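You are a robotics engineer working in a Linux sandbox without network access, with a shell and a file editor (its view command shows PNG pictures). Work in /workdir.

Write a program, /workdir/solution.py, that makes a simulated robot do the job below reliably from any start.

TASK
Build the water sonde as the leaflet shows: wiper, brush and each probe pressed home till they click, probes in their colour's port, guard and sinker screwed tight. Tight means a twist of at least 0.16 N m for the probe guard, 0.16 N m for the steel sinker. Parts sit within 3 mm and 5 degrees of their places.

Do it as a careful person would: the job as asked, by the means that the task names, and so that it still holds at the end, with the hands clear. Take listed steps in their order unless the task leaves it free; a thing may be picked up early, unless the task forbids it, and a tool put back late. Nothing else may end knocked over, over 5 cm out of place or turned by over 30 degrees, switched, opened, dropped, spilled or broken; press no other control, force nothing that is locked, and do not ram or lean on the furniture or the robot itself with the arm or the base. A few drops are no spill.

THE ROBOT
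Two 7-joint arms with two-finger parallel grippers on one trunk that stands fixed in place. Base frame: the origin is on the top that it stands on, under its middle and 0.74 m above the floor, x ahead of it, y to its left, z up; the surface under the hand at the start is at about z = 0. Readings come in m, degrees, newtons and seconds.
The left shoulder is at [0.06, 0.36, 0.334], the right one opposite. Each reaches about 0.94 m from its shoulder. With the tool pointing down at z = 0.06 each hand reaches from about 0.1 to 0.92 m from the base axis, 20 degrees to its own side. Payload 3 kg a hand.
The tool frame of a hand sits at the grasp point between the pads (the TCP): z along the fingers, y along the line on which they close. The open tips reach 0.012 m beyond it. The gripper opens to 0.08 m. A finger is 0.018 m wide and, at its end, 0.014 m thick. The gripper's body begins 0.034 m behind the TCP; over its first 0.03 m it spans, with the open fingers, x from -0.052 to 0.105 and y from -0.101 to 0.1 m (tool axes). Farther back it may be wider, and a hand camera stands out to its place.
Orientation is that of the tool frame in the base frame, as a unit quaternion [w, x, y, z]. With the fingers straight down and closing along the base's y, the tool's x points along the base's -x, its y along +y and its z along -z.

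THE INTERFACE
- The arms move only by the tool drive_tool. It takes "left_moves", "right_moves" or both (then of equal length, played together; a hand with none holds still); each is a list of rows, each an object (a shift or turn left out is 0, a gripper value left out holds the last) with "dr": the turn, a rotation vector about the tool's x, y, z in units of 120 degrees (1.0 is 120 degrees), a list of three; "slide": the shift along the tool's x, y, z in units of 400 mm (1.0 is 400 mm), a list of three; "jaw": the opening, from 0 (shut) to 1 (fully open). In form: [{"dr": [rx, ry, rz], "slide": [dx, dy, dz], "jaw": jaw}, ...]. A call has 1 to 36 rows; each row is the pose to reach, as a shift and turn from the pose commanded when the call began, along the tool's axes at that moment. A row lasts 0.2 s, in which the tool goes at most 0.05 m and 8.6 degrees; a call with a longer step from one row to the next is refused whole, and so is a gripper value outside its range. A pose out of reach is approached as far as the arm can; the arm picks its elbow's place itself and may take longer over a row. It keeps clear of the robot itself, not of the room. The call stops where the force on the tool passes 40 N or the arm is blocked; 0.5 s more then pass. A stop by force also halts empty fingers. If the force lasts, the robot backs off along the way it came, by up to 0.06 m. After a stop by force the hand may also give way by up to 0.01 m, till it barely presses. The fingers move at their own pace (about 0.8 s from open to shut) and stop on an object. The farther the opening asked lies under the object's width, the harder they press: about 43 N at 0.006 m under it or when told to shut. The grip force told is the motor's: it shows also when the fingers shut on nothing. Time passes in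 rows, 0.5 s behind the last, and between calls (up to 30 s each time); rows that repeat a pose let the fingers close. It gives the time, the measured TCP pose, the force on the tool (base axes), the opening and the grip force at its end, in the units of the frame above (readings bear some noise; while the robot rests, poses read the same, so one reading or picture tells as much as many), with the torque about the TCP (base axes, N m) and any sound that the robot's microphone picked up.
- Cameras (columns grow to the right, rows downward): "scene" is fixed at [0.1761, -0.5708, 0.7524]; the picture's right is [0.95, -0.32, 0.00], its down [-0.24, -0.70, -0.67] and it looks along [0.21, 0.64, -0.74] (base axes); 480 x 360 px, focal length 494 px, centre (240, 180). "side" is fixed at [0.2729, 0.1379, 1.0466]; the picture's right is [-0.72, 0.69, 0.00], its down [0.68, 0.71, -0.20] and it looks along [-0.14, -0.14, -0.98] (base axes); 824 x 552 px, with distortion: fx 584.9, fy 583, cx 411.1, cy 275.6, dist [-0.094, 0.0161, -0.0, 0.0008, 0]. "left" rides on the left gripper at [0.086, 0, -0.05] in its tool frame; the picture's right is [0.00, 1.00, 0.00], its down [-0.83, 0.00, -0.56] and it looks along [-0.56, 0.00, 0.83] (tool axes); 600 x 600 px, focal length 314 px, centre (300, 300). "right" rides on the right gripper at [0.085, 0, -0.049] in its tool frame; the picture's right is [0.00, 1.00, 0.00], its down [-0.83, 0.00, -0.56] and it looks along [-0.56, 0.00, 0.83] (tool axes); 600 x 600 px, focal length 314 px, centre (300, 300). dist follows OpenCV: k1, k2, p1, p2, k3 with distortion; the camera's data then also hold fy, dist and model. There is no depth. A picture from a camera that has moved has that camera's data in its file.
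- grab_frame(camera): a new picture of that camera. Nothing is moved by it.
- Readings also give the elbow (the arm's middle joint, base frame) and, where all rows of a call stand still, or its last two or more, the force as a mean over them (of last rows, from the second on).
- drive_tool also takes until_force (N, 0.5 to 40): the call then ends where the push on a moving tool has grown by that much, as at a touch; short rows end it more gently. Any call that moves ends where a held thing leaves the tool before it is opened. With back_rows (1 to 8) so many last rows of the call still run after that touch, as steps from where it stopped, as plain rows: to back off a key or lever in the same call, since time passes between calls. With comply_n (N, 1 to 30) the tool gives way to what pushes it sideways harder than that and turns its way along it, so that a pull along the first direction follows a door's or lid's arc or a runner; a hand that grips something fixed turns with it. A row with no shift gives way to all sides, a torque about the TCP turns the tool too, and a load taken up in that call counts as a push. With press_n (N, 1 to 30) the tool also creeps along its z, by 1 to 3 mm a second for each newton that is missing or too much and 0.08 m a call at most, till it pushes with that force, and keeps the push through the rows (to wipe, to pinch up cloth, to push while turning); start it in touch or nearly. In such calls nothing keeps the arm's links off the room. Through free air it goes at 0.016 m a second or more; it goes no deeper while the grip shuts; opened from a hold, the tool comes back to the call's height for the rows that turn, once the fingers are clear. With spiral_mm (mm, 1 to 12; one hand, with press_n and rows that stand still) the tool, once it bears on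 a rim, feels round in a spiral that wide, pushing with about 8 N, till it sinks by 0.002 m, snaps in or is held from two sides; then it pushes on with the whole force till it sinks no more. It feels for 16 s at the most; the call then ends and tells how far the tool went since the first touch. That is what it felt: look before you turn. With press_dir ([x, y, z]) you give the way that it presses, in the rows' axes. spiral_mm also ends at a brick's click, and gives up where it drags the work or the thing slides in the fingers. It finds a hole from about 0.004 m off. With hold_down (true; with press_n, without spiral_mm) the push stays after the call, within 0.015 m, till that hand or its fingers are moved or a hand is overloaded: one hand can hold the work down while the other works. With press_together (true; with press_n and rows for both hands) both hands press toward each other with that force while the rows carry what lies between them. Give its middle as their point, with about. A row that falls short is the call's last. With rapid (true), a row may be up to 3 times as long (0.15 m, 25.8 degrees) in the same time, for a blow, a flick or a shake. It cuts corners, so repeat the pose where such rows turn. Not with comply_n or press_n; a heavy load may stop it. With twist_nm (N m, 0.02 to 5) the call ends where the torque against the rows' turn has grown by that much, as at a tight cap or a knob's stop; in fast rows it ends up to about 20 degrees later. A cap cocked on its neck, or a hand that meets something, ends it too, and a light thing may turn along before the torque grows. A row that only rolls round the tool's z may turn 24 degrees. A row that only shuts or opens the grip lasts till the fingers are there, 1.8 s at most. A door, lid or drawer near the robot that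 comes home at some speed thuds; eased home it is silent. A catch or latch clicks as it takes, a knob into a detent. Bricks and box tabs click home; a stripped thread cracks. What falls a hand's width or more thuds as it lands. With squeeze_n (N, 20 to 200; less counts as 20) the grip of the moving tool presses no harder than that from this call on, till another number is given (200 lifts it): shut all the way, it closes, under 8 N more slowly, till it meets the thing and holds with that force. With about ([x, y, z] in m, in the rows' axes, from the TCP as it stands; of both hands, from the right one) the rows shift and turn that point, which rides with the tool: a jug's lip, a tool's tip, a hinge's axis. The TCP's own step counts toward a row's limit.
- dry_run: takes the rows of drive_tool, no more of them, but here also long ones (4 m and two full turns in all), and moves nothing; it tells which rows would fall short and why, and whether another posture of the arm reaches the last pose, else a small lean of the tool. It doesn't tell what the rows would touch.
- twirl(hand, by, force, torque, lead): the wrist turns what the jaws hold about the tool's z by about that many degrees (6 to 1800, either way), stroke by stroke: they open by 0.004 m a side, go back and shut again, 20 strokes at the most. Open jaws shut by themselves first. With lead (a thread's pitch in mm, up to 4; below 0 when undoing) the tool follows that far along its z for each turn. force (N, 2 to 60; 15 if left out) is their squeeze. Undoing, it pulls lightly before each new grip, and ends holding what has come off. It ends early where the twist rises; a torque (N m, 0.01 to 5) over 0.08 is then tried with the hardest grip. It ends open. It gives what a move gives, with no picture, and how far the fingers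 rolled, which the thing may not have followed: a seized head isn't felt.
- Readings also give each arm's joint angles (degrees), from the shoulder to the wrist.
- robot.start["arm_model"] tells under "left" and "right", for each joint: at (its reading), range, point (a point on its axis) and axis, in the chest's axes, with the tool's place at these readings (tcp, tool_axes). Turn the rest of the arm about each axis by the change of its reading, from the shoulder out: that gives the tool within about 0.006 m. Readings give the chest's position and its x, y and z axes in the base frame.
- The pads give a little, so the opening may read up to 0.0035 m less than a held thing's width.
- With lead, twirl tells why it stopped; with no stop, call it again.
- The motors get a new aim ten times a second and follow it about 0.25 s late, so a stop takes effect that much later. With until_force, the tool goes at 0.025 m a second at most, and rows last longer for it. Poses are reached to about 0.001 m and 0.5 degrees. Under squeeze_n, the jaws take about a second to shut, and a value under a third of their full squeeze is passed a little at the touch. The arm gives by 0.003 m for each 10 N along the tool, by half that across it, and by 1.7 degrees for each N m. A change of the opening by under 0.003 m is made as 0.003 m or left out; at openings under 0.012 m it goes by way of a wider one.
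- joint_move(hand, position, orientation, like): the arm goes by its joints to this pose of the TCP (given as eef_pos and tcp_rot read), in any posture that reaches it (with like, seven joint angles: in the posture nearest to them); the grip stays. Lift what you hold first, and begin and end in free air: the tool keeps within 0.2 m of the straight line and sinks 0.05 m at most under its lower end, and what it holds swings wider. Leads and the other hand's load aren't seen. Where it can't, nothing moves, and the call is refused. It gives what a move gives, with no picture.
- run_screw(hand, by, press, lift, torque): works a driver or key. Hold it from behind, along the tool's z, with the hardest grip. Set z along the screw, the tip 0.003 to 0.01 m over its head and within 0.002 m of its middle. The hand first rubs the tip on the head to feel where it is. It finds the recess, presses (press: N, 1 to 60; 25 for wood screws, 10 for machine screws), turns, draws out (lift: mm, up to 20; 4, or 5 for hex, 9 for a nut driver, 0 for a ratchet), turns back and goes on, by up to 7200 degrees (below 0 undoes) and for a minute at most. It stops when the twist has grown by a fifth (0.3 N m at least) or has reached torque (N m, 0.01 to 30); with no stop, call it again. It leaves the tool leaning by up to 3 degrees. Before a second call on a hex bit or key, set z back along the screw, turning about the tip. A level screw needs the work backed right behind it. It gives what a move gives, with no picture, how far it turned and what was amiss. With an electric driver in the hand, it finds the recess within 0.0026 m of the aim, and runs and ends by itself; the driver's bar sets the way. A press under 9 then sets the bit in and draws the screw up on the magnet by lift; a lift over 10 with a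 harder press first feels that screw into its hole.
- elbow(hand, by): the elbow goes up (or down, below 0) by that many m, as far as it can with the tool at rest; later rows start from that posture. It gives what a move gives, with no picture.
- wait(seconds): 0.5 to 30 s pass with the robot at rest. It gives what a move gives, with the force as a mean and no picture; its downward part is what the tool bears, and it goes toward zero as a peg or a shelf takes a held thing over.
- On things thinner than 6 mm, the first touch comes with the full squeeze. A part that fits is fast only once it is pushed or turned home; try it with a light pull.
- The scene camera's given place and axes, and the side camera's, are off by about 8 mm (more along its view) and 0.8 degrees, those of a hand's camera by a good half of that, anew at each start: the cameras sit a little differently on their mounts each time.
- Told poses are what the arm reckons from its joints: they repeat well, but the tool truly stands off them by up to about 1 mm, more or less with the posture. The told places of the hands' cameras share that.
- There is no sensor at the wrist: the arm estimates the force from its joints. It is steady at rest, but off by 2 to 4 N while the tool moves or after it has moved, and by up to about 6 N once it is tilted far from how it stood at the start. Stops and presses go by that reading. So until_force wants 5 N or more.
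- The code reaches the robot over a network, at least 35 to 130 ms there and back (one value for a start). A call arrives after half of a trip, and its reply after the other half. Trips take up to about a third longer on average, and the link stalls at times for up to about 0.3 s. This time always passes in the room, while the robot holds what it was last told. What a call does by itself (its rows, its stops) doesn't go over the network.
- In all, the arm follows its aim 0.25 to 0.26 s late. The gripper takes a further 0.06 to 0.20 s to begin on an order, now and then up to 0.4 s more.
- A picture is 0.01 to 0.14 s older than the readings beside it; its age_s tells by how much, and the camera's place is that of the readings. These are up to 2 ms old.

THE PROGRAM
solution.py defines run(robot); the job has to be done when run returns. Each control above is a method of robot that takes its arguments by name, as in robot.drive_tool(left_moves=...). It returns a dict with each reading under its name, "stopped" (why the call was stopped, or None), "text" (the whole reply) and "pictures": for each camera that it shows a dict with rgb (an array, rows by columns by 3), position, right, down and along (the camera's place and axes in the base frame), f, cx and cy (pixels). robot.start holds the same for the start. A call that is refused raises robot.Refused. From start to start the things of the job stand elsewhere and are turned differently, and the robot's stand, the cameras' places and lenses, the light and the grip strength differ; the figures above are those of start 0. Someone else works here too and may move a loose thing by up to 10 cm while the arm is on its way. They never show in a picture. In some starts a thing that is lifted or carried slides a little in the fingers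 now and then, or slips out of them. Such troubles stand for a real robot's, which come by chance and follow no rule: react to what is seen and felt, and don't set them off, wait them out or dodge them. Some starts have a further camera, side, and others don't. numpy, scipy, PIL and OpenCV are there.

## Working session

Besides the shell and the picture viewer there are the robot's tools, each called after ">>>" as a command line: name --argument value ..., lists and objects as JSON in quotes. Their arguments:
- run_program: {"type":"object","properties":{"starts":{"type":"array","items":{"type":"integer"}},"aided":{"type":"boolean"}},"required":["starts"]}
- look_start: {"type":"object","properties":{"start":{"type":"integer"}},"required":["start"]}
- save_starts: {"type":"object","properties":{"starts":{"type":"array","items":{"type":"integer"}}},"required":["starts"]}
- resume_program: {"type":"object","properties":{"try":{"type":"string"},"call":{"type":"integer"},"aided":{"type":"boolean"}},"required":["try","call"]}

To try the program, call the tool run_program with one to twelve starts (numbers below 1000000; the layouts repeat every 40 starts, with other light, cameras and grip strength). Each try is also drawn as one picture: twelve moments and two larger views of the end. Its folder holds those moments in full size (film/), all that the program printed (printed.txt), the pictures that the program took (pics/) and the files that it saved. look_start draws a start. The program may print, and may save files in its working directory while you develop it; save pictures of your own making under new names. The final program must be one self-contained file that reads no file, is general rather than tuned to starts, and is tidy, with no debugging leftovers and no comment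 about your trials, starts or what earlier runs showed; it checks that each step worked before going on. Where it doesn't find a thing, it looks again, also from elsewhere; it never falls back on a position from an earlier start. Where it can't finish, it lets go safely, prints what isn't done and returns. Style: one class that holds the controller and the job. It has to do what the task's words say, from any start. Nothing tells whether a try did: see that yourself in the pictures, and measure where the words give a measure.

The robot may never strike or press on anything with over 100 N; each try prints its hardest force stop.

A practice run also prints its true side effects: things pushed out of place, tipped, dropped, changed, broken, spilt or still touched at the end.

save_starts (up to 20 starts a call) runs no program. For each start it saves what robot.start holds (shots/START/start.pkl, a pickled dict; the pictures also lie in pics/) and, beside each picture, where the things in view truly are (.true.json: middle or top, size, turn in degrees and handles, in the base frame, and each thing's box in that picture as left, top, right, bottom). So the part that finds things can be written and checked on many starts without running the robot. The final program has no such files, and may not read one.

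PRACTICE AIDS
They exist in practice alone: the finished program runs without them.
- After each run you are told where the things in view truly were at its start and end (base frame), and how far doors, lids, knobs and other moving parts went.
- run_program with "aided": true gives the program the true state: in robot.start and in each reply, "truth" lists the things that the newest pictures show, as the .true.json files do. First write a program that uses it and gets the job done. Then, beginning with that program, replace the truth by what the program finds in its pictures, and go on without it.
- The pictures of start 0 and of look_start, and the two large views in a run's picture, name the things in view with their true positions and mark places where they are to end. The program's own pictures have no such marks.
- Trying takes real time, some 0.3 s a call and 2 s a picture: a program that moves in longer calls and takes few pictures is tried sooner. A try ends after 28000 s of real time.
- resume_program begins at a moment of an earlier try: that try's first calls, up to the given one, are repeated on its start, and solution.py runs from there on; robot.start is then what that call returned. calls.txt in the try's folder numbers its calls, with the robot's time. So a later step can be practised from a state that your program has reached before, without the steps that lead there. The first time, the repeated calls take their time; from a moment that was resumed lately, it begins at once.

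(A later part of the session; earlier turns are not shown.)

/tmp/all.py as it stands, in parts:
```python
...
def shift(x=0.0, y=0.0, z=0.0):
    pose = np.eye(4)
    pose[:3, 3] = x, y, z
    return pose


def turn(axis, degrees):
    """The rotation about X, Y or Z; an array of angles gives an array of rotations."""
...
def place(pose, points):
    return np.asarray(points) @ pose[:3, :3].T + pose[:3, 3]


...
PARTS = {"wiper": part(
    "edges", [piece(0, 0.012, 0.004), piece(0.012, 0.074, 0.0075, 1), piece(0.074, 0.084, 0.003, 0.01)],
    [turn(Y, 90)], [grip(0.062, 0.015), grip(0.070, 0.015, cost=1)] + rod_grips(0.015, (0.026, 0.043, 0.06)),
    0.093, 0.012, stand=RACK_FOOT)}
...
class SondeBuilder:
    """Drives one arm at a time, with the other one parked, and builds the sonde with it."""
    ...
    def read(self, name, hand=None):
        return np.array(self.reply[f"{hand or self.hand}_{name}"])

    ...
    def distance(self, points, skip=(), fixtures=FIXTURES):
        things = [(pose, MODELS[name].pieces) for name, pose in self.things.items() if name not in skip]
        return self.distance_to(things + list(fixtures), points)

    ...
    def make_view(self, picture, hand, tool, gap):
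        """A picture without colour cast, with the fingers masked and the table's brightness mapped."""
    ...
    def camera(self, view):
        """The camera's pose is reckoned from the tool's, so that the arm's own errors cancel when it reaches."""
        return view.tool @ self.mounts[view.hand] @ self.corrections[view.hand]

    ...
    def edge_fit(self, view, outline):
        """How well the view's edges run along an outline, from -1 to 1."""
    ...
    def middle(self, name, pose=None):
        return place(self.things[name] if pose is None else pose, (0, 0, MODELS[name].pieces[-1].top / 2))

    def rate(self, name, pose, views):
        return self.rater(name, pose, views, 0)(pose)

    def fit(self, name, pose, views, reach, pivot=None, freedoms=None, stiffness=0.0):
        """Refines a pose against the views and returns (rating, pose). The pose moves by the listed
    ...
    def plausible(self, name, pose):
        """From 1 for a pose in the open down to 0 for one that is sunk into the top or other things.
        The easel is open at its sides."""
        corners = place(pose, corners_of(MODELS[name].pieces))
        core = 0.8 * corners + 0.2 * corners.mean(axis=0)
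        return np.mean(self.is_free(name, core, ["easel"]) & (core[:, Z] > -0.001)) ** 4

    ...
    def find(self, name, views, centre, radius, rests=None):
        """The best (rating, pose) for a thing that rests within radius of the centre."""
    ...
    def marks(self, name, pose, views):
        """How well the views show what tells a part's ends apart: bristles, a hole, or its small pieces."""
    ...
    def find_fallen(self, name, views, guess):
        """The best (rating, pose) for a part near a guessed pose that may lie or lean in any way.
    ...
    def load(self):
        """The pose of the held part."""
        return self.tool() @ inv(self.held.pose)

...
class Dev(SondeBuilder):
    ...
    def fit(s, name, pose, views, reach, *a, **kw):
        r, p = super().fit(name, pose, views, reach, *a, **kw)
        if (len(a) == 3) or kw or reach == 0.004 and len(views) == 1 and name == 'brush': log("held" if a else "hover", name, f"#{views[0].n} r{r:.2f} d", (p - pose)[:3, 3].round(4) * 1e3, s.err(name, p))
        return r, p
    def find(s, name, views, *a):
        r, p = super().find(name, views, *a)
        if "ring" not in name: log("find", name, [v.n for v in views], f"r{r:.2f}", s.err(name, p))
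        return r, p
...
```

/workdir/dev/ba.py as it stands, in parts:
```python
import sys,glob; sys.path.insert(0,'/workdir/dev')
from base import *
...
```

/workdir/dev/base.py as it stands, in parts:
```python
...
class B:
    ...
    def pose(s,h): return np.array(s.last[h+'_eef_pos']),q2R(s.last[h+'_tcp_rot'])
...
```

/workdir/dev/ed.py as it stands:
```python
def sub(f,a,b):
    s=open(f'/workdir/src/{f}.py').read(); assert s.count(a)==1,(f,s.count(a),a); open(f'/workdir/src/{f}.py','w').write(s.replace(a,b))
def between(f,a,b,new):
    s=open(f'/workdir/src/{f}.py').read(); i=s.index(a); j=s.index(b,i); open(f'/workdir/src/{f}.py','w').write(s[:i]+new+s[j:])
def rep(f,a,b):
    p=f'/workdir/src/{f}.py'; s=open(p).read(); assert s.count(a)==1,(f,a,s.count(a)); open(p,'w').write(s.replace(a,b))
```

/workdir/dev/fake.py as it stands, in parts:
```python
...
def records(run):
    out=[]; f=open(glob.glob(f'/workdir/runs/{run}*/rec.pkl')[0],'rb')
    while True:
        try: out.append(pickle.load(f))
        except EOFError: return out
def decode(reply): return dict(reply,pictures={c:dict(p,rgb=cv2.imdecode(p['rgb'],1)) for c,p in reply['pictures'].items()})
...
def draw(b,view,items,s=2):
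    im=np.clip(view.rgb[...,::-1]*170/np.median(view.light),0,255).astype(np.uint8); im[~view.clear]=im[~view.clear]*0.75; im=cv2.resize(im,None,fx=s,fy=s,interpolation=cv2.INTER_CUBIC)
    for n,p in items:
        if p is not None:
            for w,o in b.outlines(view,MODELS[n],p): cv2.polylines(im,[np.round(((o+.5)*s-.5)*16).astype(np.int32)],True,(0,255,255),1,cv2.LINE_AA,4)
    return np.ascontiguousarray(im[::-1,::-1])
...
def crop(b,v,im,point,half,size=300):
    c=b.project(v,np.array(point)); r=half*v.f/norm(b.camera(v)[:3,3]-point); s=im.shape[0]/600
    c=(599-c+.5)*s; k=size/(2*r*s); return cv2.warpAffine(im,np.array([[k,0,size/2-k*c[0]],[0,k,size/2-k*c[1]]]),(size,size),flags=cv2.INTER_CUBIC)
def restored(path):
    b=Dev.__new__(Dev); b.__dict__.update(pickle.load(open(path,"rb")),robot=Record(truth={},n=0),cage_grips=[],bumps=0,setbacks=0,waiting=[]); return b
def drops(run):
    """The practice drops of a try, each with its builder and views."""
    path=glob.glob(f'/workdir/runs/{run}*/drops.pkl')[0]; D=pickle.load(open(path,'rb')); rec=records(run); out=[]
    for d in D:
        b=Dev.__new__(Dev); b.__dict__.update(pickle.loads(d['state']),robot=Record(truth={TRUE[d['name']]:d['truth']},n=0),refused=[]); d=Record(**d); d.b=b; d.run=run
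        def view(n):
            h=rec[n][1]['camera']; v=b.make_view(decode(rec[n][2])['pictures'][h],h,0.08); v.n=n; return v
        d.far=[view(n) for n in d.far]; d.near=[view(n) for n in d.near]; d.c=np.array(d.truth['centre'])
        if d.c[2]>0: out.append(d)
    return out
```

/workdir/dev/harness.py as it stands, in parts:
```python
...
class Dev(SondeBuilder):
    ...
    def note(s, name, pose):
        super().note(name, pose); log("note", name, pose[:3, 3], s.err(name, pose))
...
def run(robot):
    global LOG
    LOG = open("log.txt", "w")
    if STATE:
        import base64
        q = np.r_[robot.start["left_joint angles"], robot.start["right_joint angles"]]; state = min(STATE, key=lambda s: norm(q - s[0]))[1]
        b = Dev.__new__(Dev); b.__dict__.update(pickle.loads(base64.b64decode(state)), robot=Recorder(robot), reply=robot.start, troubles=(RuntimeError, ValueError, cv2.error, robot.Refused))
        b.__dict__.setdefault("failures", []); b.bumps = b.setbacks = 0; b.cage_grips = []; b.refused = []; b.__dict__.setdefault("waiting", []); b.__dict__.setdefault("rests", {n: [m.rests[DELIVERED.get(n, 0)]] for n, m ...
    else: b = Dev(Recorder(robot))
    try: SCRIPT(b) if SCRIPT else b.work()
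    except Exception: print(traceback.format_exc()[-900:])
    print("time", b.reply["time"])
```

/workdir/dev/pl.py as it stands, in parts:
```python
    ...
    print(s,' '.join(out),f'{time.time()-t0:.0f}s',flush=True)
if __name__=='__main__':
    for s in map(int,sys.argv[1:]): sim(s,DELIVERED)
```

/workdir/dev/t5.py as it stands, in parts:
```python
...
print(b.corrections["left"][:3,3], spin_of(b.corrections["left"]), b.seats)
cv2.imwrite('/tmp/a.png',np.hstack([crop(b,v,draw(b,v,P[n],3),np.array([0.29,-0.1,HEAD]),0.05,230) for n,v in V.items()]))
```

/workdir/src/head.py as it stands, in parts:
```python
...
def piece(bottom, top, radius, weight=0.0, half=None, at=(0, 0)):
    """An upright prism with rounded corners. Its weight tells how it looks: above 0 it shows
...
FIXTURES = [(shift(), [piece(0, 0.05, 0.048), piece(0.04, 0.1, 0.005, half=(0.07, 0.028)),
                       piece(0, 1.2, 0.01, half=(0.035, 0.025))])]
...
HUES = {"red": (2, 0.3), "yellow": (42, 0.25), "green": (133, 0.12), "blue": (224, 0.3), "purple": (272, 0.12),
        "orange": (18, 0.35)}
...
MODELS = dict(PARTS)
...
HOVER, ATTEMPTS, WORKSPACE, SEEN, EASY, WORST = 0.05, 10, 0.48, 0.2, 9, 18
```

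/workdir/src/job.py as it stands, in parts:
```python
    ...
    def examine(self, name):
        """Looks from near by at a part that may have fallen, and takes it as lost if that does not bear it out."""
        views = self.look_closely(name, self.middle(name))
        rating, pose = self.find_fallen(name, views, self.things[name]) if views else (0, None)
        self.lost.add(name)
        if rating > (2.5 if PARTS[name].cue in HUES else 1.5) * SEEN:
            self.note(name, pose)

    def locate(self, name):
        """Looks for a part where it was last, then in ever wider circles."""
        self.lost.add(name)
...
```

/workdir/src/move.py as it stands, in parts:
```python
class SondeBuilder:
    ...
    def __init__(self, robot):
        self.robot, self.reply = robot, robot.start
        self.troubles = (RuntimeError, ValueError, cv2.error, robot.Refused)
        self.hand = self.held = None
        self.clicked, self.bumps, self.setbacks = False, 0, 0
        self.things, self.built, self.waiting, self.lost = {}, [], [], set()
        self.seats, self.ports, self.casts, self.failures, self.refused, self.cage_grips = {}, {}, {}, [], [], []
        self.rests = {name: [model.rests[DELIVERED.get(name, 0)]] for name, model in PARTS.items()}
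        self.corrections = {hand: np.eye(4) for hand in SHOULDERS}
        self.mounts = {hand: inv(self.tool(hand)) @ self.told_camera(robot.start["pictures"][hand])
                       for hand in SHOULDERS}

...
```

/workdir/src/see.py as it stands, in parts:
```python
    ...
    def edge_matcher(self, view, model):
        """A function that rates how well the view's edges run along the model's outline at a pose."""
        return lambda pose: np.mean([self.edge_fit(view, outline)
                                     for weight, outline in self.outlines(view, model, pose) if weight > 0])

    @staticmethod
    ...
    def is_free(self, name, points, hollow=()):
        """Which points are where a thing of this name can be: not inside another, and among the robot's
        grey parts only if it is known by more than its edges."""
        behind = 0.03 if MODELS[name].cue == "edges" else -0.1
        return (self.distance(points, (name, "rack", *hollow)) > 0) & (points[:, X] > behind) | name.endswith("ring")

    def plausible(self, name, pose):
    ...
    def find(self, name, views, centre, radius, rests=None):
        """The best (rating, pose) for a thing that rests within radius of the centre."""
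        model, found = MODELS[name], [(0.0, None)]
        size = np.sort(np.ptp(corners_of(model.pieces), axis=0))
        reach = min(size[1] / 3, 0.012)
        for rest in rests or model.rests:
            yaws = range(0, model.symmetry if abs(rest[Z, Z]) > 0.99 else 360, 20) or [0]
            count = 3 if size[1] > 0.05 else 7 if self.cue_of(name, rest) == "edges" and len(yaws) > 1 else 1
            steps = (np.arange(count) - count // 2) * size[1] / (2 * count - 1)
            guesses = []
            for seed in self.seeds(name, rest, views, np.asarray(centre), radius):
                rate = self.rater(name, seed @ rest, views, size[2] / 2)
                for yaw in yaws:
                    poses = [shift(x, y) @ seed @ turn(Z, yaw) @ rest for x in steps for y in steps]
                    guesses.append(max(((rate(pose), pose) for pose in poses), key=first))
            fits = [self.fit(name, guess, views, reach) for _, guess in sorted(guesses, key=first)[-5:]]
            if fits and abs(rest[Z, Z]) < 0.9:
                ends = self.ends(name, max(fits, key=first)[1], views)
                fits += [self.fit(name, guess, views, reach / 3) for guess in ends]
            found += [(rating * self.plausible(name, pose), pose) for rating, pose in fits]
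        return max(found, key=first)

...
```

```bash
cd /workdir; sed -n 58,90p dev/fake.py; cat dev/drop2.py; for r in 404 405 407 409 410 415; do echo == $r; grep -v "^  #" runs/070_start$r/log.txt | cut -c1-150 | head -40; done | head -150
```

```text
    for d in D:
        b=Dev.__new__(Dev); b.__dict__.update(pickle.loads(d['state']),robot=Record(truth={TRUE[d['name']]:d['truth']},n=0),refused=[]); d=Record(**d); d.b=b; d.run=run
        def view(n):
            h=rec[n][1]['camera']; v=b.make_view(decode(rec[n][2])['pictures'][h],h,0.08); v.n=n; return v
        d.far=[view(n) for n in d.far]; d.near=[view(n) for n in d.near]; d.c=np.array(d.truth['centre'])
        if d.c[2]>0: out.append(d)
    return out


def true_sinker(t):
    k = 0 if t["tilt"] < 30 else 2 if t["tilt"] > 150 else 1
    return shift(*t["centre"][:2], max(t["centre"][2] - (0.021 if k == 1 else 0.011), 0)) @ turn(Z, t["yaw"] - 90) @ PARTS["sinker"].rests[k]

def SCRIPT(b):
    """Practice data: lets the sinker fall and takes pictures of it."""
    b.survey(); name = "sinker"
    rng = np.random.default_rng(int(b.reply["time"] * 10)); out = []
    for _ in range(6):
        try:
            log("=====", name, "after call", b.robot.n)
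            b.things[name] = true_sinker(b.robot.truth[TRUE[name]]); b.cage_grips = []; b.setbacks = 4; b.failures = []
            plan = b.plan(name) or b.plan_aside(name)
            if not plan: print("no plan"); break
            b.pick(name, plan)
            c = b.things["sonde"][:3, 3]
            for _ in range(300):
                p = c + np.r_[rng.normal(0, 0.11, 2), 0]; room = b.distance(np.array([[*p[:2], 0.02]]))[0]
                if not 0.035 < room < 0.08 or p[0] < 0.18: continue
                lie = shift(*p[:2], rng.uniform(0.005, 0.03)) @ turn(Z, rng.uniform(0, 360)) @ PARTS[name].rests[1]
                lie = b.rolled(name, lie, b.held.pose); T = lie @ b.held.pose
                if slant(T) > 60: T = shift(z=0.09) @ T
                if b.effort(b.hand, T, 0.06, name) < 9: break
            b.travel(shift(z=0.03) @ T, depth=0.03); b.follow([T])
            last = b.middle(name, b.load()); b.held = None; b.set_jaws(0.062); b.reply = b.robot.wait(seconds=3); b.lost.add(name); b.rise(b.tool()[Z, 3] + 0.1)
            far = [b.look_over(last, aside, h) for h in (0.33, 0.43) for aside in (-0.09, 0.09)]
            t = b.robot.truth[TRUE[name]]; near = b.look_closely(name, np.array(t["centre"])); t = b.robot.truth[TRUE[name]]
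            print(name, t["centre"], t["yaw"], t["tilt"], [v.n for v in far + near])
            out.append(dict(name=name, last=last, truth=t, far=far, near=near, state=pickle.dumps(b.state())))
            for k in ("far", "near"): out[-1][k] = [(v.n, v.hand, v.tool) for v in out[-1][k]]
            pickle.dump(out, open("drops.pkl", "wb"))
        except b.troubles as e:
            print(name, e); b.held = None; b.set_jaws(0.06); b.rise(0.3)
== 404
calib left [ 1.6 -2.9  4.2] [ 0.08 -0.1  -0.07] sonde [ 0.2902 -0.0001] -0.05 {'red': -108, 'yellow': -36, 'green': 36, 'blue': 180, 'purple': 108}
calib right [-0.   3.2  6.1] [ 0.36  0.08 -0.36] sonde [ 0.2899 -0.0001] 0.22 {'red': -108, 'yellow': -36, 'green': 36, 'blue': 180, 'purple': 108}
find purple probe [5, 8, 30, 33, 36] r0.66 err[0.7 0.9 0.0] yaw 0.0 true -87.0 tilt 0
note red probe [0.2607 0.2885 0.01  ] err[0.7 0.5 0.0] yaw 0.0 true -87.0 tilt 0
note yellow probe [0.3155 0.1902 0.01  ] err[0.5 0.2 0.0] yaw 0.0 true -87.0 tilt 0
note green probe [0.2633 0.2388 0.01  ] err[0.3 0.8 0.0] yaw 0.0 true -87.0 tilt 0
note blue probe [0.313  0.2405 0.01  ] err[1.0 0.5 0.0] yaw 0.0 true -87.0 tilt 0
note purple probe [0.3107 0.2907 0.01  ] err[0.7 0.7 0.0] yaw 0.0 true -87.0 tilt 0
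note wiper [0.2653 0.1885 0.01  ] err[0.3 0.5 0.0] yaw 0.0 true -87.0 tilt 0
find guard [5, 8, 30, 33, 36] r0.68 err[-0.1 -0.6 -0.9] yaw -62.1 true 20.0 tilt 90
note guard [ 0.1542 -0.1137  0.0421] err[-0.1 -0.6 -0.9] yaw -62.1 true 20.0 tilt 90
find brush [5, 8, 30, 33, 36] r0.82 err[-0.4 0.0 -0.3] yaw 155.0 true 155.0 tilt 0
note brush [ 0.2916 -0.291   0.    ] err[-0.4 0.0 -0.3] yaw 155.0 true 155.0 tilt 0
find sinker [5, 8, 30, 33, 36] r0.50 err[-0.1 -0.4 0.0] yaw 0.0 true 84.0 tilt 0
note sinker [ 0.3759 -0.2274  0.    ] err[-0.1 -0.4 0.0] yaw 0.0 true 84.0 tilt 0
===== sinker after call 54
plan sinker 0 right tilt -12 w 0.042 skew 0 cost 2.0 5.4s
hover sinker #60 r0.43 d [-0.2 -0.1  0. ] err[-0.2 -0.1 0.0] yaw -6.0 true 84.0 tilt 0
===== sinker after call 99
plan sinker 0 None 0.0s
plan sinker 2 None 0.4s
plan sinker 5 None 1.8s
plan sinker 2 left tilt 165 w 0.042 skew 0 cost 4.2 2.8s
hover sinker #106 r0.50 d [0.  0.4 0. ] err[0.0 0.4 0.0] yaw 4.0 true 94.0 tilt 180
===== sinker after call 143
plan sinker 0 None 0.0s
plan sinker 2 None 2.6s
plan sinker 5 left tilt 92 w 0.022 skew 90 cost 4.8 2.6s
hover sinker #146 r0.43 d [0.4 0.3 0. ] err[0.3 0.2 -0.2] yaw 132.7 true -138.0 tilt 90
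===== sinker after call 178
plan sinker 0 None 0.0s
plan sinker 2 None 2.6s
plan sinker 5 left tilt 92 w 0.042 skew 0 cost 5.4 3.6s
hover sinker #181 r0.42 d [0.8 0.4 0. ] err[0.8 0.4 -0.2] yaw 169.0 true -101.0 tilt 90
===== sinker after call 216
plan sinker 0 None 0.0s
plan sinker 2 None 2.7s
plan sinker 5 left tilt -92 w 0.042 skew 0 cost 5.4 3.9s
hover sinker #221 r0.50 d [ 0.4 -0.4  0. ] err[0.4 -0.5 -0.2] yaw -35.5 true 55.0 tilt 90
===== sinker after call 257
== 405
calib left [ 2.5  3.1 -5.1] [ 0.3  -0.23  0.14] sonde [0.2895 0.0009] -0.08 {'red': -108, 'yellow': -36, 'green': 36, 'blue': 180, 'purple': 108}
calib right [ 0.5  4.1 -0.3] [ 0.17 -0.42  0.4 ] sonde [0.2899 0.0001] -0.09 {'red': -108, 'yellow': -36, 'green': 36, 'blue': 180, 'purple': 108}
find purple probe [5, 8, 30, 33, 36] r0.45 err[0.1 0.9 0.0] yaw 0.0 true -72.0 tilt 0
note red probe [0.189  0.2048 0.01  ] err[-0.0 0.8 0.0] yaw 0.0 true -72.0 tilt 0
note yellow probe [0.2671 0.1237 0.01  ] err[0.1 0.7 0.0] yaw 0.0 true -72.0 tilt 0
note green probe [0.2041 0.1566 0.01  ] err[-0.9 0.6 0.0] yaw 0.0 true -72.0 tilt 0
note blue probe [0.2513 0.172  0.01  ] err[-0.7 1.0 0.0] yaw 0.0 true -72.0 tilt 0
note purple probe [0.2371 0.2198 0.01  ] err[0.1 0.8 0.0] yaw 0.0 true -72.0 tilt 0
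note wiper [0.219  0.1092 0.01  ] err[-1.0 1.2 0.0] yaw 0.0 true -72.0 tilt 0
find guard [5, 8, 30, 33, 36] r0.68 err[-1.2 0.7 -0.9] yaw -107.8 true -26.0 tilt 90
note guard [ 0.2578 -0.1199  0.0421] err[-1.2 0.7 -0.9] yaw -107.8 true -26.0 tilt 90
find brush [5, 8, 30, 33, 36] r0.77 err[-0.2 -0.4 -0.3] yaw 68.2 true 69.0 tilt 0
note brush [0.3848 0.1926 0.    ] err[-0.2 -0.4 -0.3] yaw 68.2 true 69.0 tilt 0
find sinker [5, 8, 30, 33, 36] r0.31 err[-1.9 -0.1 0.0] yaw 0.0 true 99.0 tilt 0
note sinker [ 0.4171 -0.2591  0.    ] err[-1.9 -0.1 0.0] yaw 0.0 true 99.0 tilt 0
===== sinker after call 56
plan sinker 0 right tilt -12 w 0.042 skew 0 cost 1.6 5.0s
hover sinker #60 r0.36 d [0.4 0.5 0. ] err[0.4 0.5 0.0] yaw 9.0 true 99.0 tilt 0
===== sinker after call 68
plan sinker 0 None 0.0s
plan sinker 3 right tilt 45 w 0.042 skew 0 cost 7.0 1.2s
hover sinker #72 r0.05 d [-2.3 -0.3  0. ] err[-90.2 440.4 -0.2] yaw -167.4 true 101.0 tilt 90
===== sinker after call 74
plan sinker 0 None 0.0s
plan sinker 3 None 2.0s
plan sinker 21 None 2.5s
== 407
calib left [-3.7 -1.3 -4.4] [ 0.22  0.59 -0.55] sonde [ 0.2898 -0.0999] 0.25 {'red': -108, 'yellow': -36, 'green': 36, 'blue': 180, 'purple': 108}
calib right [  1.2  -1.  -12.6] [-0.14  0.54 -0.38] sonde [ 0.29 -0.1 ] 0.07 {'red': -108, 'yellow': -36, 'green': 36, 'blue': 180, 'purple': 108}
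find purple probe [5, 8, 34, 37, 40] r0.65 err[0.2 1.3 0.0] yaw 0.0 true -67.0 tilt 0
note red probe [0.1327 0.0786 0.01  ] err[-0.3 0.6 0.0] yaw 0.0 true -67.0 tilt 0
note yellow probe [0.2186 0.0052 0.01  ] err[1.6 0.2 0.0] yaw 0.0 true -67.0 tilt 0
note green probe [0.1519 0.0326 0.01  ] err[-0.1 0.6 0.0] yaw 0.0 true -67.0 tilt 0
note blue probe [0.1987 0.0515 0.01  ] err[0.7 0.5 0.0] yaw 0.0 true -67.0 tilt 0
note purple probe [0.1791 0.0982 0.01  ] err[0.1 1.2 0.0] yaw 0.0 true -67.0 tilt 0
note wiper [ 0.1718 -0.0137  0.01  ] err[0.8 0.3 0.0] yaw 0.0 true -67.0 tilt 0
find guard [5, 8, 34, 37, 40] r0.77 err[1.2 0.8 -0.9] yaw 179.3 true -99.0 tilt 90
note guard [ 0.4797 -0.393   0.0421] err[1.2 0.8 -0.9] yaw 179.3 true -99.0 tilt 90
find brush [5, 8, 34, 37, 40] r0.80 err[0.6 1.3 -0.3] yaw 81.0 true 81.0 tilt 0
note brush [0.3336 0.0893 0.    ] err[0.6 1.3 -0.3] yaw 81.0 true 81.0 tilt 0
find sinker [5, 8, 34, 37, 40] r0.59 err[0.9 0.9 0.0] yaw 0.0 true 120.0 tilt 0
note sinker [ 0.1999 -0.1691  0.    ] err[0.9 0.9 0.0] yaw 0.0 true 120.0 tilt 0
===== sinker after call 56
plan sinker 0 left tilt 0 w 0.042 skew 0 cost 2.1 2.5s
hover sinker #63 r0.47 d [-0.   0.2  0. ] err[-0.0 0.2 0.0] yaw 30.0 true 120.0 tilt 0
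===== sinker after call 102
plan sinker 0 None 0.0s
plan sinker 4 None 0.4s
plan sinker 8 left tilt 130 w 0.042 skew 0 cost 11.4 2.9s
hover sinker #109 r0.03 d [-0.4 -1.1  0. ] err[-0.4 -1.1 0.0] yaw -162.0 true -72.0 tilt 155
===== sinker after call 111
plan sinker 0 None 0.0s
plan sinker 4 None 0.4s
plan sinker 8 left tilt 130 w 0.042 skew 0 cost 10.7 2.9s
hover sinker #114 r0.05 d [1.8 1.4 0. ] err[1.8 1.4 0.0] yaw -162.0 true -72.0 tilt 155
===== sinker after call 116
plan sinker 0 None 0.0s
plan sinker 4 None 0.4s
plan sinker 8 left tilt 130 w 0.042 skew 0 cost 10.7 2.9s
hover sinker #119 r0.05 d [-0.6 -1.2  0. ] err[-0.6 -1.2 0.0] yaw -162.0 true -72.0 tilt 155
===== sinker after call 121
plan sinker 0 None 0.0s
plan sinker 4 None 0.4s
plan sinker 8 left tilt 130 w 0.042 skew 0 cost 10.7 2.9s
hover sinker #124 r0.05 d [-1.3 -1.3  0. ] err[-1.3 -1.3 0.0] yaw -162.0 true -72.0 tilt 155
===== sinker after call 126
plan sinker 0 None 0.0s
== 409
calib right [ 4.   0.8 -7. ] [0.3  0.33 0.03] sonde [ 0.2902 -0.5495] -0.24 {'red': -108, 'yellow': -36, 'green': 36, 'blue': 180, 'purple': 108}
find purple probe [15, 18, 21] r0.70 err[0.4 -0.2 0.0] yaw 0.0 true -74.0 tilt 0
note red probe [ 0.2408 -0.3079  0.01  ] err[-0.2 0.1 0.0] yaw 0.0 true -74.0 tilt 0
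note yellow probe [ 0.3171 -0.3902  0.01  ] err[0.1 -0.2 0.0] yaw 0.0 true -74.0 tilt 0
note green probe [ 0.2554 -0.3561  0.01  ] err[0.4 -0.1 0.0] yaw 0.0 true -74.0 tilt 0
note blue probe [ 0.3028 -0.3421  0.01  ] err[-0.2 -0.1 0.0] yaw 0.0 true -74.0 tilt 0
note purple probe [ 0.2892 -0.2941  0.01  ] err[0.2 -0.1 0.0] yaw 0.0 true -74.0 tilt 0
note wiper [ 0.2691 -0.4041  0.01  ] err[0.1 -0.1 0.0] yaw 0.0 true -74.0 tilt 0
find guard [15, 18, 21] r0.69 err[-1.2 0.3 -0.9] yaw -164.1 true -82.0 tilt 90
note guard [ 0.4648 -0.6697  0.0421] err[-1.2 0.3 -0.9] yaw -164.1 true -82.0 tilt 90
find brush [15, 18, 21] r0.78 err[0.1 -0.6 -0.3] yaw 110.4 true -70.0 tilt 0
note brush [ 0.3831 -0.3826  0.    ] err[0.1 -0.6 -0.3] yaw 110.4 true -70.0 tilt 0
find sinker [15, 18, 21] r0.55 err[-0.3 1.7 0.0] yaw 0.0 true 115.0 tilt 0
note sinker [ 0.2477 -0.6923  0.    ] err[-0.3 1.7 0.0] yaw 0.0 true 115.0 tilt 0
===== sinker after call 38
plan sinker 0 right tilt 12 w 0.042 skew 0 cost 2.7 3.0s
hover sinker #43 r0.01 d [-0.4  0.2  0. ] err[59.6 -31.8 0.0] yaw 25.0 true 116.0 tilt 0
===== sinker after call 45
plan sinker 0 right tilt 12 w 0.042 skew 0 cost 2.9 7.7s
hover sinker #48 r0.51 d [ 0.4 -0.2  0. ] err[0.4 -0.2 0.0] yaw 26.0 true 116.0 tilt 0
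===== sinker after call 84
plan sinker 0 right tilt 12 w 0.042 skew 0 cost 3.2 2.6s
hover sinker #89 r0.46 d [0.6 0.2 0. ] err[0.6 0.2 0.0] yaw -134.0 true -44.0 tilt 0
===== sinker after call 115
plan sinker 0 None 0.0s
plan sinker 2 None 1.4s
plan sinker 9 None 1.9s
== 410
calib left [-3.4  1.6  2.2] [0.21 0.31 0.18] sonde [0.29   0.1001] -0.04 {'red': -108, 'yellow': -36, 'green': 36, 'blue': 180, 'purple': 108}
calib right [-3.4  0.6  0.9] [ 0.17  0.12 -0.63] sonde [0.2897 0.1002] 0.6 {'red': -108, 'yellow': -36, 'green': 36, 'blue': 180, 'purple': 108}
find purple probe [5, 8, 30, 33, 36] r0.63 err[-0.9 1.8 0.0] yaw 0.0 true -120.0 tilt 0
note red probe [0.2249 0.3374 0.01  ] err[-1.1 1.4 0.0] yaw 0.0 true -120.0 tilt 0
note yellow probe [0.2188 0.2253 0.01  ] err[-1.2 1.3 0.0] yaw 0.0 true -120.0 tilt 0
note green probe [0.2002 0.2942 0.01  ] err[-0.8 2.2 0.0] yaw 0.0 true -120.0 tilt 0
note blue probe [0.2445 0.2686 0.01  ] err[-0.5 0.6 0.0] yaw 0.0 true -120.0 tilt 0
note purple probe [0.2692 0.3129 0.01  ] err[-0.8 1.9 0.0] yaw 0.0 true -120.0 tilt 0
note wiper [0.1757 0.2504 0.01  ] err[-1.3 1.4 0.0] yaw 0.0 true -120.0 tilt 0
find guard [5, 8, 30, 33, 36] r0.68 err[-1.9 1.6 -0.9] yaw 79.1 true 161.0 tilt 90
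note guard [ 0.3036 -0.1777  0.0421] err[-1.9 1.6 -0.9] yaw 79.1 true 161.0 tilt 90
find brush [5, 8, 30, 33, 36] r0.77 err[-2.1 2.8 -0.3] yaw 34.6 true -146.0 tilt 0
```

```bash
cd /workdir; cat > /tmp/sk1.py <<'EOF'
import sys; sys.path.insert(0,'/workdir/dev')
from fake import *
import os
def drops2(run):
    path=glob.glob(f'/workdir/runs/{run}*/drops.pkl')
    if not path: return []
    D=pickle.load(open(path[0],'rb')); rec=records(run); out=[]
    for d in D:
        b=SondeBuilder.__new__(SondeBuilder); b.__dict__.update(pickle.loads(d['state']),refused=[]); d=Record(**d); d.b=b; d.run=run
        def view(n,h,tool):
            v=b.make_view(decode(rec[n][2])['pictures'][h],h,tool,0.08); v.n=n; return v
        d.far=[view(*n) for n in d.far]; d.near=[view(*n) for n in d.near]; d.c=np.array(d.truth['centre'])
        if d.c[2]>0: out.append(d)
    return out
def true_sinker(t):
    k = 0 if t["tilt"] < 30 else 2 if t["tilt"] > 150 else 1
    return shift(*t["centre"][:2], max(t["centre"][2] - (0.021 if k == 1 else 0.011), 0)) @ turn(Z, t["yaw"] - 90) @ PARTS["sinker"].rests[k]
RUNS=[os.path.basename(d) for d in sorted(glob.glob('/workdir/runs/070*'))]
if __name__=='__main__':
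  for run in RUNS[int(sys.argv[1])::2]:
    for d in drops2(run):
        b=d.b; T=true_sinker(d.truth); out=f"{run} tilt {d.truth['tilt']} c {d.c} moved {norm(d.c[:2]-d.last[:2]):.2f}"
        for views,rad in((d.far[:2],0.13),(d.far[2:],0.3)):
            t=time.time()
            res=[b.find('sinker',views,d.last,rad,[rest]) for rest in PARTS['sinker'].rests]
            out+=f"\n   rad {rad} true {b.fit('sinker',T,views,0.003)[0]:.2f} | "+' '.join(f"{r:.2f}@{norm(b.middle('sinker',p)-d.c)*1000:.0f}" if p is not None else '-' for r,p in res)+f' {time.time()-t:.0f}s'
        print(out,flush=True)
EOF
(OMP_NUM_THREADS=1 /tmp/py /tmp/sk1.py 0 > /tmp/o0 2>&1 &  OMP_NUM_THREADS=1 /tmp/py /tmp/sk1.py 1 > /tmp/o1 2>&1; wait); cat /tmp/o0 /tmp/o1
```

```text
070_start404 tilt 180 c [0.371 0.143 0.011] moved 0.02
   rad 0.13 true 0.66 | 0.65@1 0.37@112 0.64@1 4s
   rad 0.3 true 0.69 | 0.70@0 0.25@190 0.69@1 4s
070_start404 tilt 90 c [ 0.274 -0.118  0.021] moved 0.00
   rad 0.13 true 0.30 | 0.21@12 0.02@82 0.22@12 4s
   rad 0.3 true 0.33 | 0.24@12 0.03@80 0.24@288 4s
070_start404 tilt 90 c [ 0.307 -0.151  0.021] moved 0.00
   rad 0.13 true 0.41 | 0.22@11 0.41@1 0.21@10 4s
   rad 0.3 true 0.41 | 0.22@12 0.42@7 0.23@13 4s
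070_start404 tilt 90 c [ 0.323 -0.104  0.021] moved 0.00
   rad 0.13 true 0.33 | 0.23@115 0.06@128 0.19@12 4s
   rad 0.3 true 0.32 | 0.21@11 0.10@135 0.21@250 4s
070_start404 tilt 180 c [ 0.278 -0.109  0.011] moved 0.07
   rad 0.13 true 0.69 | 0.68@0 0.30@155 0.68@1 3s
   rad 0.3 true 0.74 | 0.74@1 0.30@166 0.74@1 4s
070_start404 tilt 0 c [ 0.308 -0.124  0.011] moved 0.03
   rad 0.13 true 0.64 | 0.64@1 0.36@123 0.49@1 4s
   rad 0.3 true 0.70 | 0.70@1 0.35@192 0.63@1 4s
070_start407 tilt 155 c [0.339 0.212 0.018] moved 0.14
   rad 0.13 true 0.50 | 0.15@184 0.25@176 0.61@17 4s
   rad 0.3 true 0.67 | 0.71@17 0.24@276 0.72@17 4s
070_start410 tilt 90 c [ 0.367 -0.067  0.021] moved 0.11
   rad 0.13 true 0.30 | 0.12@230 0.21@198 0.13@230 3s
   rad 0.3 true 0.29 | 0.38@247 0.33@238 0.38@247 4s
070_start409 tilt 0 c [ 0.235 -0.641  0.011] moved 0.05
   rad 0.13 true 0.57 | 0.58@1 0.04@131 0.48@1 3s
   rad 0.3 true 0.60 | 0.61@1 0.39@224 0.51@2 4s
070_start409 tilt 90 c [ 0.183 -0.343  0.021] moved 0.00
   rad 0.13 true 0.37 | 0.21@10 0.40@134 0.27@10 4s
   rad 0.3 true 0.33 | 0.24@10 0.25@220 0.30@10 4s
```

```bash
cd /workdir; cp -r src /tmp/src_071; cat > /tmp/e2.py <<'EOF'
import sys; sys.path.insert(0,'/workdir/dev')
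from ed import *
rep('see','''        """A function that rates how well the view's edges run along the model's outline at a pose."""
        return lambda pose: np.mean([self.edge_fit(view, outline)
                                     for weight, outline in self.outlines(view, model, pose) if weight > 0])
''','''        """A function that rates how well the view's edges run along the model's outlines at a pose.
        They count by their area, since a face that is seen edge-on fits any straight edge."""
        def match(pose):
            outlines = [outline for weight, outline in self.outlines(view, model, pose) if weight > 0]
            return np.average([self.edge_fit(view, outline) for outline in outlines],
                              weights=[cv2.contourArea(outline) + 1 for outline in outlines])

        return match
''')
rep('see','''                    guesses.append(max(((rate(pose), pose) for pose in poses), key=first))
''','''                    rating, pose = max(((rate(pose), pose) for pose in poses), key=first)
                    guesses.append((rating * self.plausible(name, pose) ** 0.25, pose))
''')
EOF
python /tmp/e2.py; (OMP_NUM_THREADS=1 /tmp/py /tmp/sk1.py 0 > /tmp/o0 2>&1 &  OMP_NUM_THREADS=1 /tmp/py /tmp/sk1.py 1 > /tmp/o1 2>&1; wait); cat /tmp/o0 /tmp/o1
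```

```text
070_start404 tilt 180 c [0.371 0.143 0.011] moved 0.02
   rad 0.13 true 0.65 | 0.65@1 0.29@112 0.63@1 4s
   rad 0.3 true 0.69 | 0.70@0 0.26@13 0.69@1 5s
070_start404 tilt 90 c [ 0.274 -0.118  0.021] moved 0.00
   rad 0.13 true 0.33 | 0.21@12 0.33@3 0.22@12 4s
   rad 0.3 true 0.33 | 0.24@12 0.34@5 0.23@11 4s
070_start404 tilt 90 c [ 0.307 -0.151  0.021] moved 0.00
   rad 0.13 true 0.41 | 0.22@11 0.41@2 0.21@10 4s
   rad 0.3 true 0.39 | 0.22@12 0.41@7 0.23@13 4s
070_start404 tilt 90 c [ 0.323 -0.104  0.021] moved 0.00
   rad 0.13 true 0.33 | 0.22@115 0.33@1 0.19@12 4s
   rad 0.3 true 0.31 | 0.20@11 0.31@1 0.21@250 5s
070_start404 tilt 180 c [ 0.278 -0.109  0.011] moved 0.07
   rad 0.13 true 0.68 | 0.67@0 0.25@11 0.68@1 4s
   rad 0.3 true 0.74 | 0.74@1 0.26@12 0.74@1 5s
070_start404 tilt 0 c [ 0.308 -0.124  0.011] moved 0.03
   rad 0.13 true 0.62 | 0.62@1 0.29@123 0.49@1 4s
   rad 0.3 true 0.69 | 0.69@1 0.28@192 0.63@1 4s
070_start407 tilt 155 c [0.339 0.212 0.018] moved 0.14
   rad 0.13 true 0.50 | 0.16@184 0.25@181 0.60@17 4s
   rad 0.3 true 0.67 | 0.71@17 0.20@284 0.72@17 4s
070_start410 tilt 90 c [ 0.367 -0.067  0.021] moved 0.11
   rad 0.13 true 0.31 | 0.12@228 0.36@8 0.13@230 4s
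   rad 0.3 true 0.23 | 0.37@247 0.34@238 0.38@247 4s
070_start409 tilt 0 c [ 0.235 -0.641  0.011] moved 0.05
   rad 0.13 true 0.56 | 0.56@1 0.20@13 0.47@1 3s
   rad 0.3 true 0.59 | 0.60@1 0.39@231 0.51@2 5s
070_start409 tilt 90 c [ 0.183 -0.343  0.021] moved 0.00
   rad 0.13 true 0.38 | 0.22@10 0.38@1 0.28@10 4s
   rad 0.3 true 0.36 | 0.25@10 0.36@2 0.31@10 4s
```

```bash
cd /workdir; cat > /tmp/e3.py <<'EOF'
import sys; sys.path.insert(0,'/workdir/dev')
from ed import *
rep('see','''        They count by their area, since a face that is seen edge-on fits any straight edge."""
        def match(pose):
            outlines = [outline for weight, outline in self.outlines(view, model, pose) if weight > 0]
            return np.average([self.edge_fit(view, outline) for outline in outlines],
                              weights=[cv2.contourArea(outline) + 1 for outline in outlines])
''','''        A thin outline counts less, since a face that is seen edge-on fits any straight edge."""
        def match(pose):
            outlines = [outline for weight, outline in self.outlines(view, model, pose) if weight > 0]
            fullness = [cv2.contourArea(outline) / (cv2.arcLength(outline, True) + 1) ** 2 for outline in outlines]
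            return np.average([self.edge_fit(view, outline) for outline in outlines],
                              weights=np.clip(fullness, 0.001, 0.04) ** 2)
''')
EOF
python /tmp/e3.py
cat >> /tmp/sk1.py <<'EOF'
        if len(sys.argv)>2:
            o=''
            for k,rest in enumerate(PARTS['sinker'].rests):
                r,p=b.find_fallen('sinker',d.near,shift(*d.c[:2])@rest)
                o+=f" {r:.2f}@{norm(b.middle('sinker',p)-d.c)*1000:.0f} tilt {np.degrees(np.arccos(np.clip(p[2,2],-1,1))):.0f} ang {np.degrees(np.arccos(np.clip(p[:3,2]@T[:3,2],-1,1))):.0f};"
                break
            print('   near',len(d.near),o,flush=True)
EOF
(OMP_NUM_THREADS=1 /tmp/py /tmp/sk1.py 0 n > /tmp/o0 2>&1 &  OMP_NUM_THREADS=1 /tmp/py /tmp/sk1.py 1 n > /tmp/o1 2>&1; wait); cat /tmp/o0 /tmp/o1
```

```text
070_start404 tilt 180 c [0.371 0.143 0.011] moved 0.02
   rad 0.13 true 0.66 | 0.65@1 0.31@112 0.64@1 4s
   rad 0.3 true 0.69 | 0.70@0 0.26@13 0.69@1 5s
   near 3  0.40@0 tilt 180 ang 0;
070_start404 tilt 90 c [ 0.274 -0.118  0.021] moved 0.00
   rad 0.13 true 0.31 | 0.21@12 0.31@1 0.22@12 4s
   rad 0.3 true 0.33 | 0.24@12 0.32@5 0.24@288 5s
   near 3  0.44@0 tilt 90 ang 0;
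070_start404 tilt 90 c [ 0.307 -0.151  0.021] moved 0.00
   rad 0.13 true 0.42 | 0.22@11 0.44@2 0.21@10 4s
   rad 0.3 true 0.41 | 0.22@12 0.43@7 0.23@13 4s
   near 3  0.42@1 tilt 90 ang 0;
070_start404 tilt 90 c [ 0.323 -0.104  0.021] moved 0.00
   rad 0.13 true 0.34 | 0.23@115 0.34@0 0.19@12 4s
   rad 0.3 true 0.32 | 0.21@11 0.33@1 0.21@250 4s
   near 3  0.44@1 tilt 90 ang 1;
070_start404 tilt 180 c [ 0.278 -0.109  0.011] moved 0.07
   rad 0.13 true 0.69 | 0.68@0 0.32@156 0.68@1 4s
   rad 0.3 true 0.74 | 0.74@1 0.29@172 0.74@1 4s
   near 3  0.45@1 tilt 180 ang 0;
070_start404 tilt 0 c [ 0.308 -0.124  0.011] moved 0.03
   rad 0.13 true 0.64 | 0.64@1 0.28@124 0.49@1 4s
   rad 0.3 true 0.70 | 0.70@1 0.33@192 0.63@1 4s
   near 3  0.47@1 tilt 0 ang 0;
070_start407 tilt 155 c [0.339 0.212 0.018] moved 0.14
   rad 0.13 true 0.50 | 0.15@184 0.26@181 0.61@17 4s
   rad 0.3 true 0.67 | 0.71@17 0.21@283 0.72@17 4s
   near 3  0.39@17 tilt 178 ang 2;
070_start410 tilt 90 c [ 0.367 -0.067  0.021] moved 0.11
   rad 0.13 true 0.30 | 0.12@230 0.36@8 0.13@230 4s
   rad 0.3 true 0.26 | 0.38@247 0.33@238 0.38@247 4s
   near 3  0.40@0 tilt 90 ang 180;
070_start409 tilt 0 c [ 0.235 -0.641  0.011] moved 0.05
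   rad 0.13 true 0.57 | 0.58@1 0.21@13 0.48@1 3s
   rad 0.3 true 0.60 | 0.61@1 0.41@230 0.51@2 5s
   near 3  0.51@1 tilt 1 ang 1;
070_start409 tilt 90 c [ 0.183 -0.343  0.021] moved 0.00
   rad 0.13 true 0.37 | 0.21@10 0.37@1 0.27@10 4s
   rad 0.3 true 0.34 | 0.24@10 0.36@0 0.30@10 5s
Traceback (most recent call last):
  File "/tmp/sk1.py", line 31, in <module>
    r,p=b.find_fallen('sinker',d.near,shift(*d.c[:2])@rest)
        ~~~~~~~~~~~~~^^^^^^^^^^^^^^^^^^^^^^^^^^^^^^^^^^^^^^
  File "/tmp/all.py", line 859, in find_fallen
    rested = [self.find(name, views, self.middle(name, guess), 0.04, [rest]) for rest in model.rests]
              ~~~~~~~~~^^^^^^^^^^^^^^^^^^^^^^^^^^^^^^^^^^^^^^^^^^^^^^^^^^^^^
  File "/tmp/all.py", line 806, in find
    for seed in self.seeds(name, rest, views, np.asarray(centre), radius):
                ~~~~~~~~~~^^^^^^^^^^^^^^^^^^^^^^^^^^^^^^^^^^^^^^^^^^^^^^^
  File "/tmp/all.py", line 764, in seeds
    evidence[norm(points[..., :2] - centre[:2], axis=2) > radius] = 0
    ~~~~~~~~^^^^^^^^^^^^^^^^^^^^^^^^^^^^^^^^^^^^^^^^^^^^^^^^^^^^^
TypeError: 'int' object does not support item assignment
```

```bash
cd /workdir; cat > /tmp/sk2.py <<'EOF'
import sys; sys.path.insert(0,'/workdir/dev'); sys.path.insert(0,'/tmp')
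from sk1 import *
d=drops2('070_start410')[0]; b=d.b; T=true_sinker(d.truth)
r,p=b.find_fallen('sinker',d.near,T)
print(r,b.marks('sinker',p,d.near),b.marks('sinker',T,d.near),b.rate('sinker',T,d.near),[place(inv(T),b.camera(v)[:3,3]).round(2) for v in d.near])
ims=[crop(b,v,draw(b,v,[],2),d.c,0.06,400) for v in d.near]
r,f=b.find('sinker',d.far[2:],d.last,0.3); print(r,f[:3,3])
ims+=[crop(b,v,draw(b,v,[('sinker',f)],2),f[:3,3],0.1,400) for v in d.far[2:3]]
cv2.imwrite('/tmp/a.png',np.hstack(ims))
EOF
OMP_NUM_THREADS=1 /tmp/py /tmp/sk2.py
```

```text
0.397796116689513 0.1 -0.1 0.17230063317008604 [array([-0.12, -0.06, -0.03]), array([-0.12,  0.02,  0.08]), array([-0.17,  0.05, -0.09])]
0.3835964952091587 [0.5484 0.1    0.022 ]
```

View /tmp/a.png

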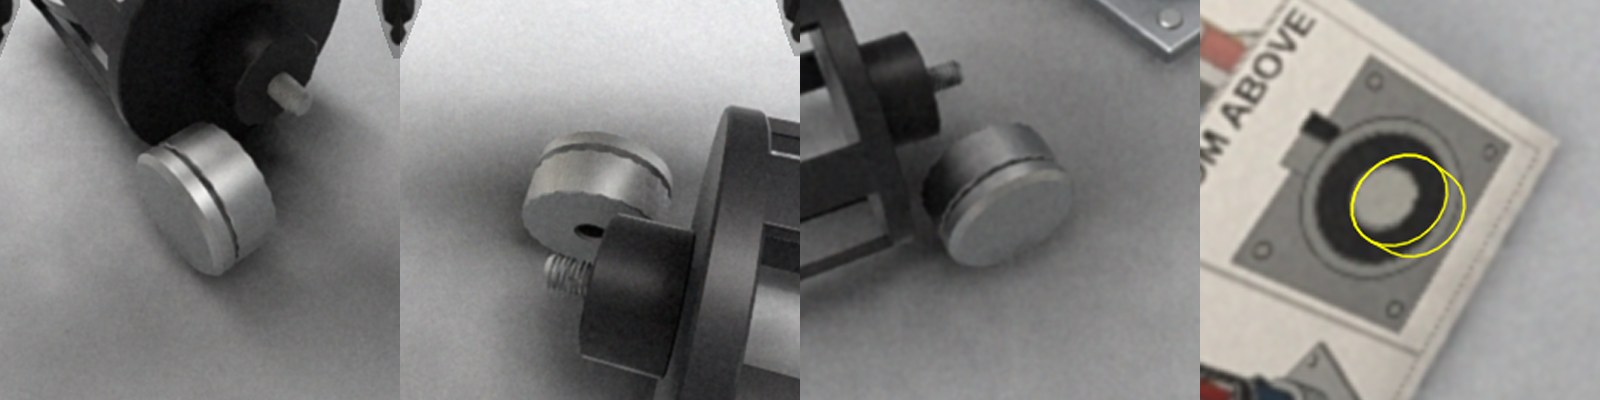

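```bash
cd /workdir; cat > /tmp/e4.py <<'EOF'
import sys; sys.path.insert(0,'/workdir/dev')
from ed import *
rep('move','''        self.things, self.built, self.waiting, self.lost = {}, [], [], set()
''','''        self.things, self.built, self.waiting, self.lost, self.lookalikes = {}, [], [], set(), []
''') if 0 else None
rep('head','''        self.things, self.built, self.waiting, self.lost = {}, [], [], set()
''','''        self.things, self.built, self.waiting, self.lost, self.lookalikes = {}, [], [], set(), []
''') if 'self.things, self.built, self.waiting, self.lost = ' in open('/workdir/src/head.py').read() else rep('move','''        self.things, self.built, self.waiting, self.lost = {}, [], [], set()
''','''        self.things, self.built, self.waiting, self.lost, self.lookalikes = {}, [], [], set(), []
''')
rep('see','''        """Which points are where a thing of this name can be: not inside another, and among the robot's
        grey parts only if it is known by more than its edges."""
        behind = 0.03 if MODELS[name].cue == "edges" else -0.1
        return (self.distance(points, (name, "rack", *hollow)) > 0) & (points[:, X] > behind) | name.endswith("ring")
''','''        """Which points are where a thing of this name can be: not inside another or a mere lookalike,
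        and among the robot's grey parts only if it is known by more than its edges."""
        behind = 0.03 if MODELS[name].cue == "edges" else -0.1
        room = self.distance(points, (name, "rack", *hollow), FIXTURES + self.lookalikes)
        return (room > 0) & (points[:, X] > behind) | name.endswith("ring")
''')
rep('job','''        if rating > (2.5 if PARTS[name].cue in HUES else 1.5) * SEEN:
            self.note(name, pose)
''','''        if rating > (2.5 if PARTS[name].cue in HUES else 1.5) * SEEN:
            self.note(name, pose)
        else:
            self.lookalikes.append((shift(*self.middle(name)[:2]), [piece(0, 0.05, 0.03)]))
''')
rep('job','''        self.lost.add(name)
        sonde = self.things["sonde"][:3, 3]
        known = self.things.get(name)
''','''        self.lost.add(name)
        self.lookalikes = []
        sonde, known = self.things["sonde"][:3, 3], self.things.get(name)
''')
EOF
python /tmp/e4.py; sed -i 's/b.cage_grips = \[\]; b.refused = \[\];/b.cage_grips = []; b.refused = []; b.lookalikes = [];/' dev/harness.py; sed -i 's/cage_grips=\[\],bumps=0/cage_grips=[],lookalikes=[],bumps=0/' dev/fake.py; sed -i 's/refused=\[\]); d=Record/refused=[],lookalikes=[]); d=Record/' /tmp/sk1.py; grep -n lookalikes src/*.py dev/*.py | cut -c1-160; cat dev/pl2.py; cat dev/from.sh; awk 'length>120' src/*.py
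```

```text
src/job.py:178:            self.lookalikes.append((shift(*self.middle(name)[:2]), [piece(0, 0.05, 0.03)]))
src/job.py:183:        self.lookalikes = []
src/move.py:11:        self.things, self.built, self.waiting, self.lost, self.lookalikes = {}, [], [], set(), []
src/see.py:268:        room = self.distance(points, (name, "rack", *hollow), FIXTURES + self.lookalikes)
dev/fake.py:54:    b=Dev.__new__(Dev); b.__dict__.update(pickle.load(open(path,"rb")),robot=Record(truth={},n=0),cage_grips=[],lookalikes=[],bumps=0,setbacks=0,
dev/harness.py:84:        b.__dict__.setdefault("failures", []); b.bumps = b.setbacks = 0; b.cage_grips = []; b.refused = []; b.lookalikes = []; b.__dict__.setd
from pl import *
import pl
def sim2(s,seed):
    rng=np.random.default_rng(seed*100+s); b=setup(s); out=[]; t0=time.time()
    for n in DELIVERED: b.things[n]=shift(*rng.uniform(-.003,.003,2))@b.things[n]
    for n in PARTS:
        txt=''
        if n=='guard' and b.guard_would_hem_in('sinker'):
            q=b.plan_aside('sinker'); txt='(sinker first '+(tag(q) if q else 'NONE')+')'
            if q: g=b.best_goal('sinker',q.hand,q.grasp,q.goals)[1]; b.things['sinker']=shift(*b.middle('sinker',g)[:2])
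        txt+=steps(b,n)
        b.things[n]=b.home(n,b.hand); b.built.append(n); out.append(txt)
    print(s,seed,' '.join(out).strip(),f'{time.time()-t0:.0f}s',flush=True)
if __name__=='__main__':
    sim2(int(sys.argv[1]),int(sys.argv[2]))
#!/bin/bash
# from.sh survey_state.pkl part [hand] [fallen] [steps]: dev build that goes on with this part, all earlier ones being built
cd /workdir; ./mk.sh dev; python dev/mkstates.py $1 >> solution.py
cat >> solution.py <<F
def SCRIPT(b):
    b.hand = "${3:-right}"
    names = list(PARTS); k = names.index("$2")
    for n in names[:k]: b.built.append(n); b.note(n, b.home(n, list(b.seats)[-1]))
    if ${4:-0}: b.rests["$2"] = PARTS["$2"].rests; b.lost.add("$2")
    ${6:-pass}
    for n in names[k:k + ${5:-9}]: b.build_in(n)
F
```

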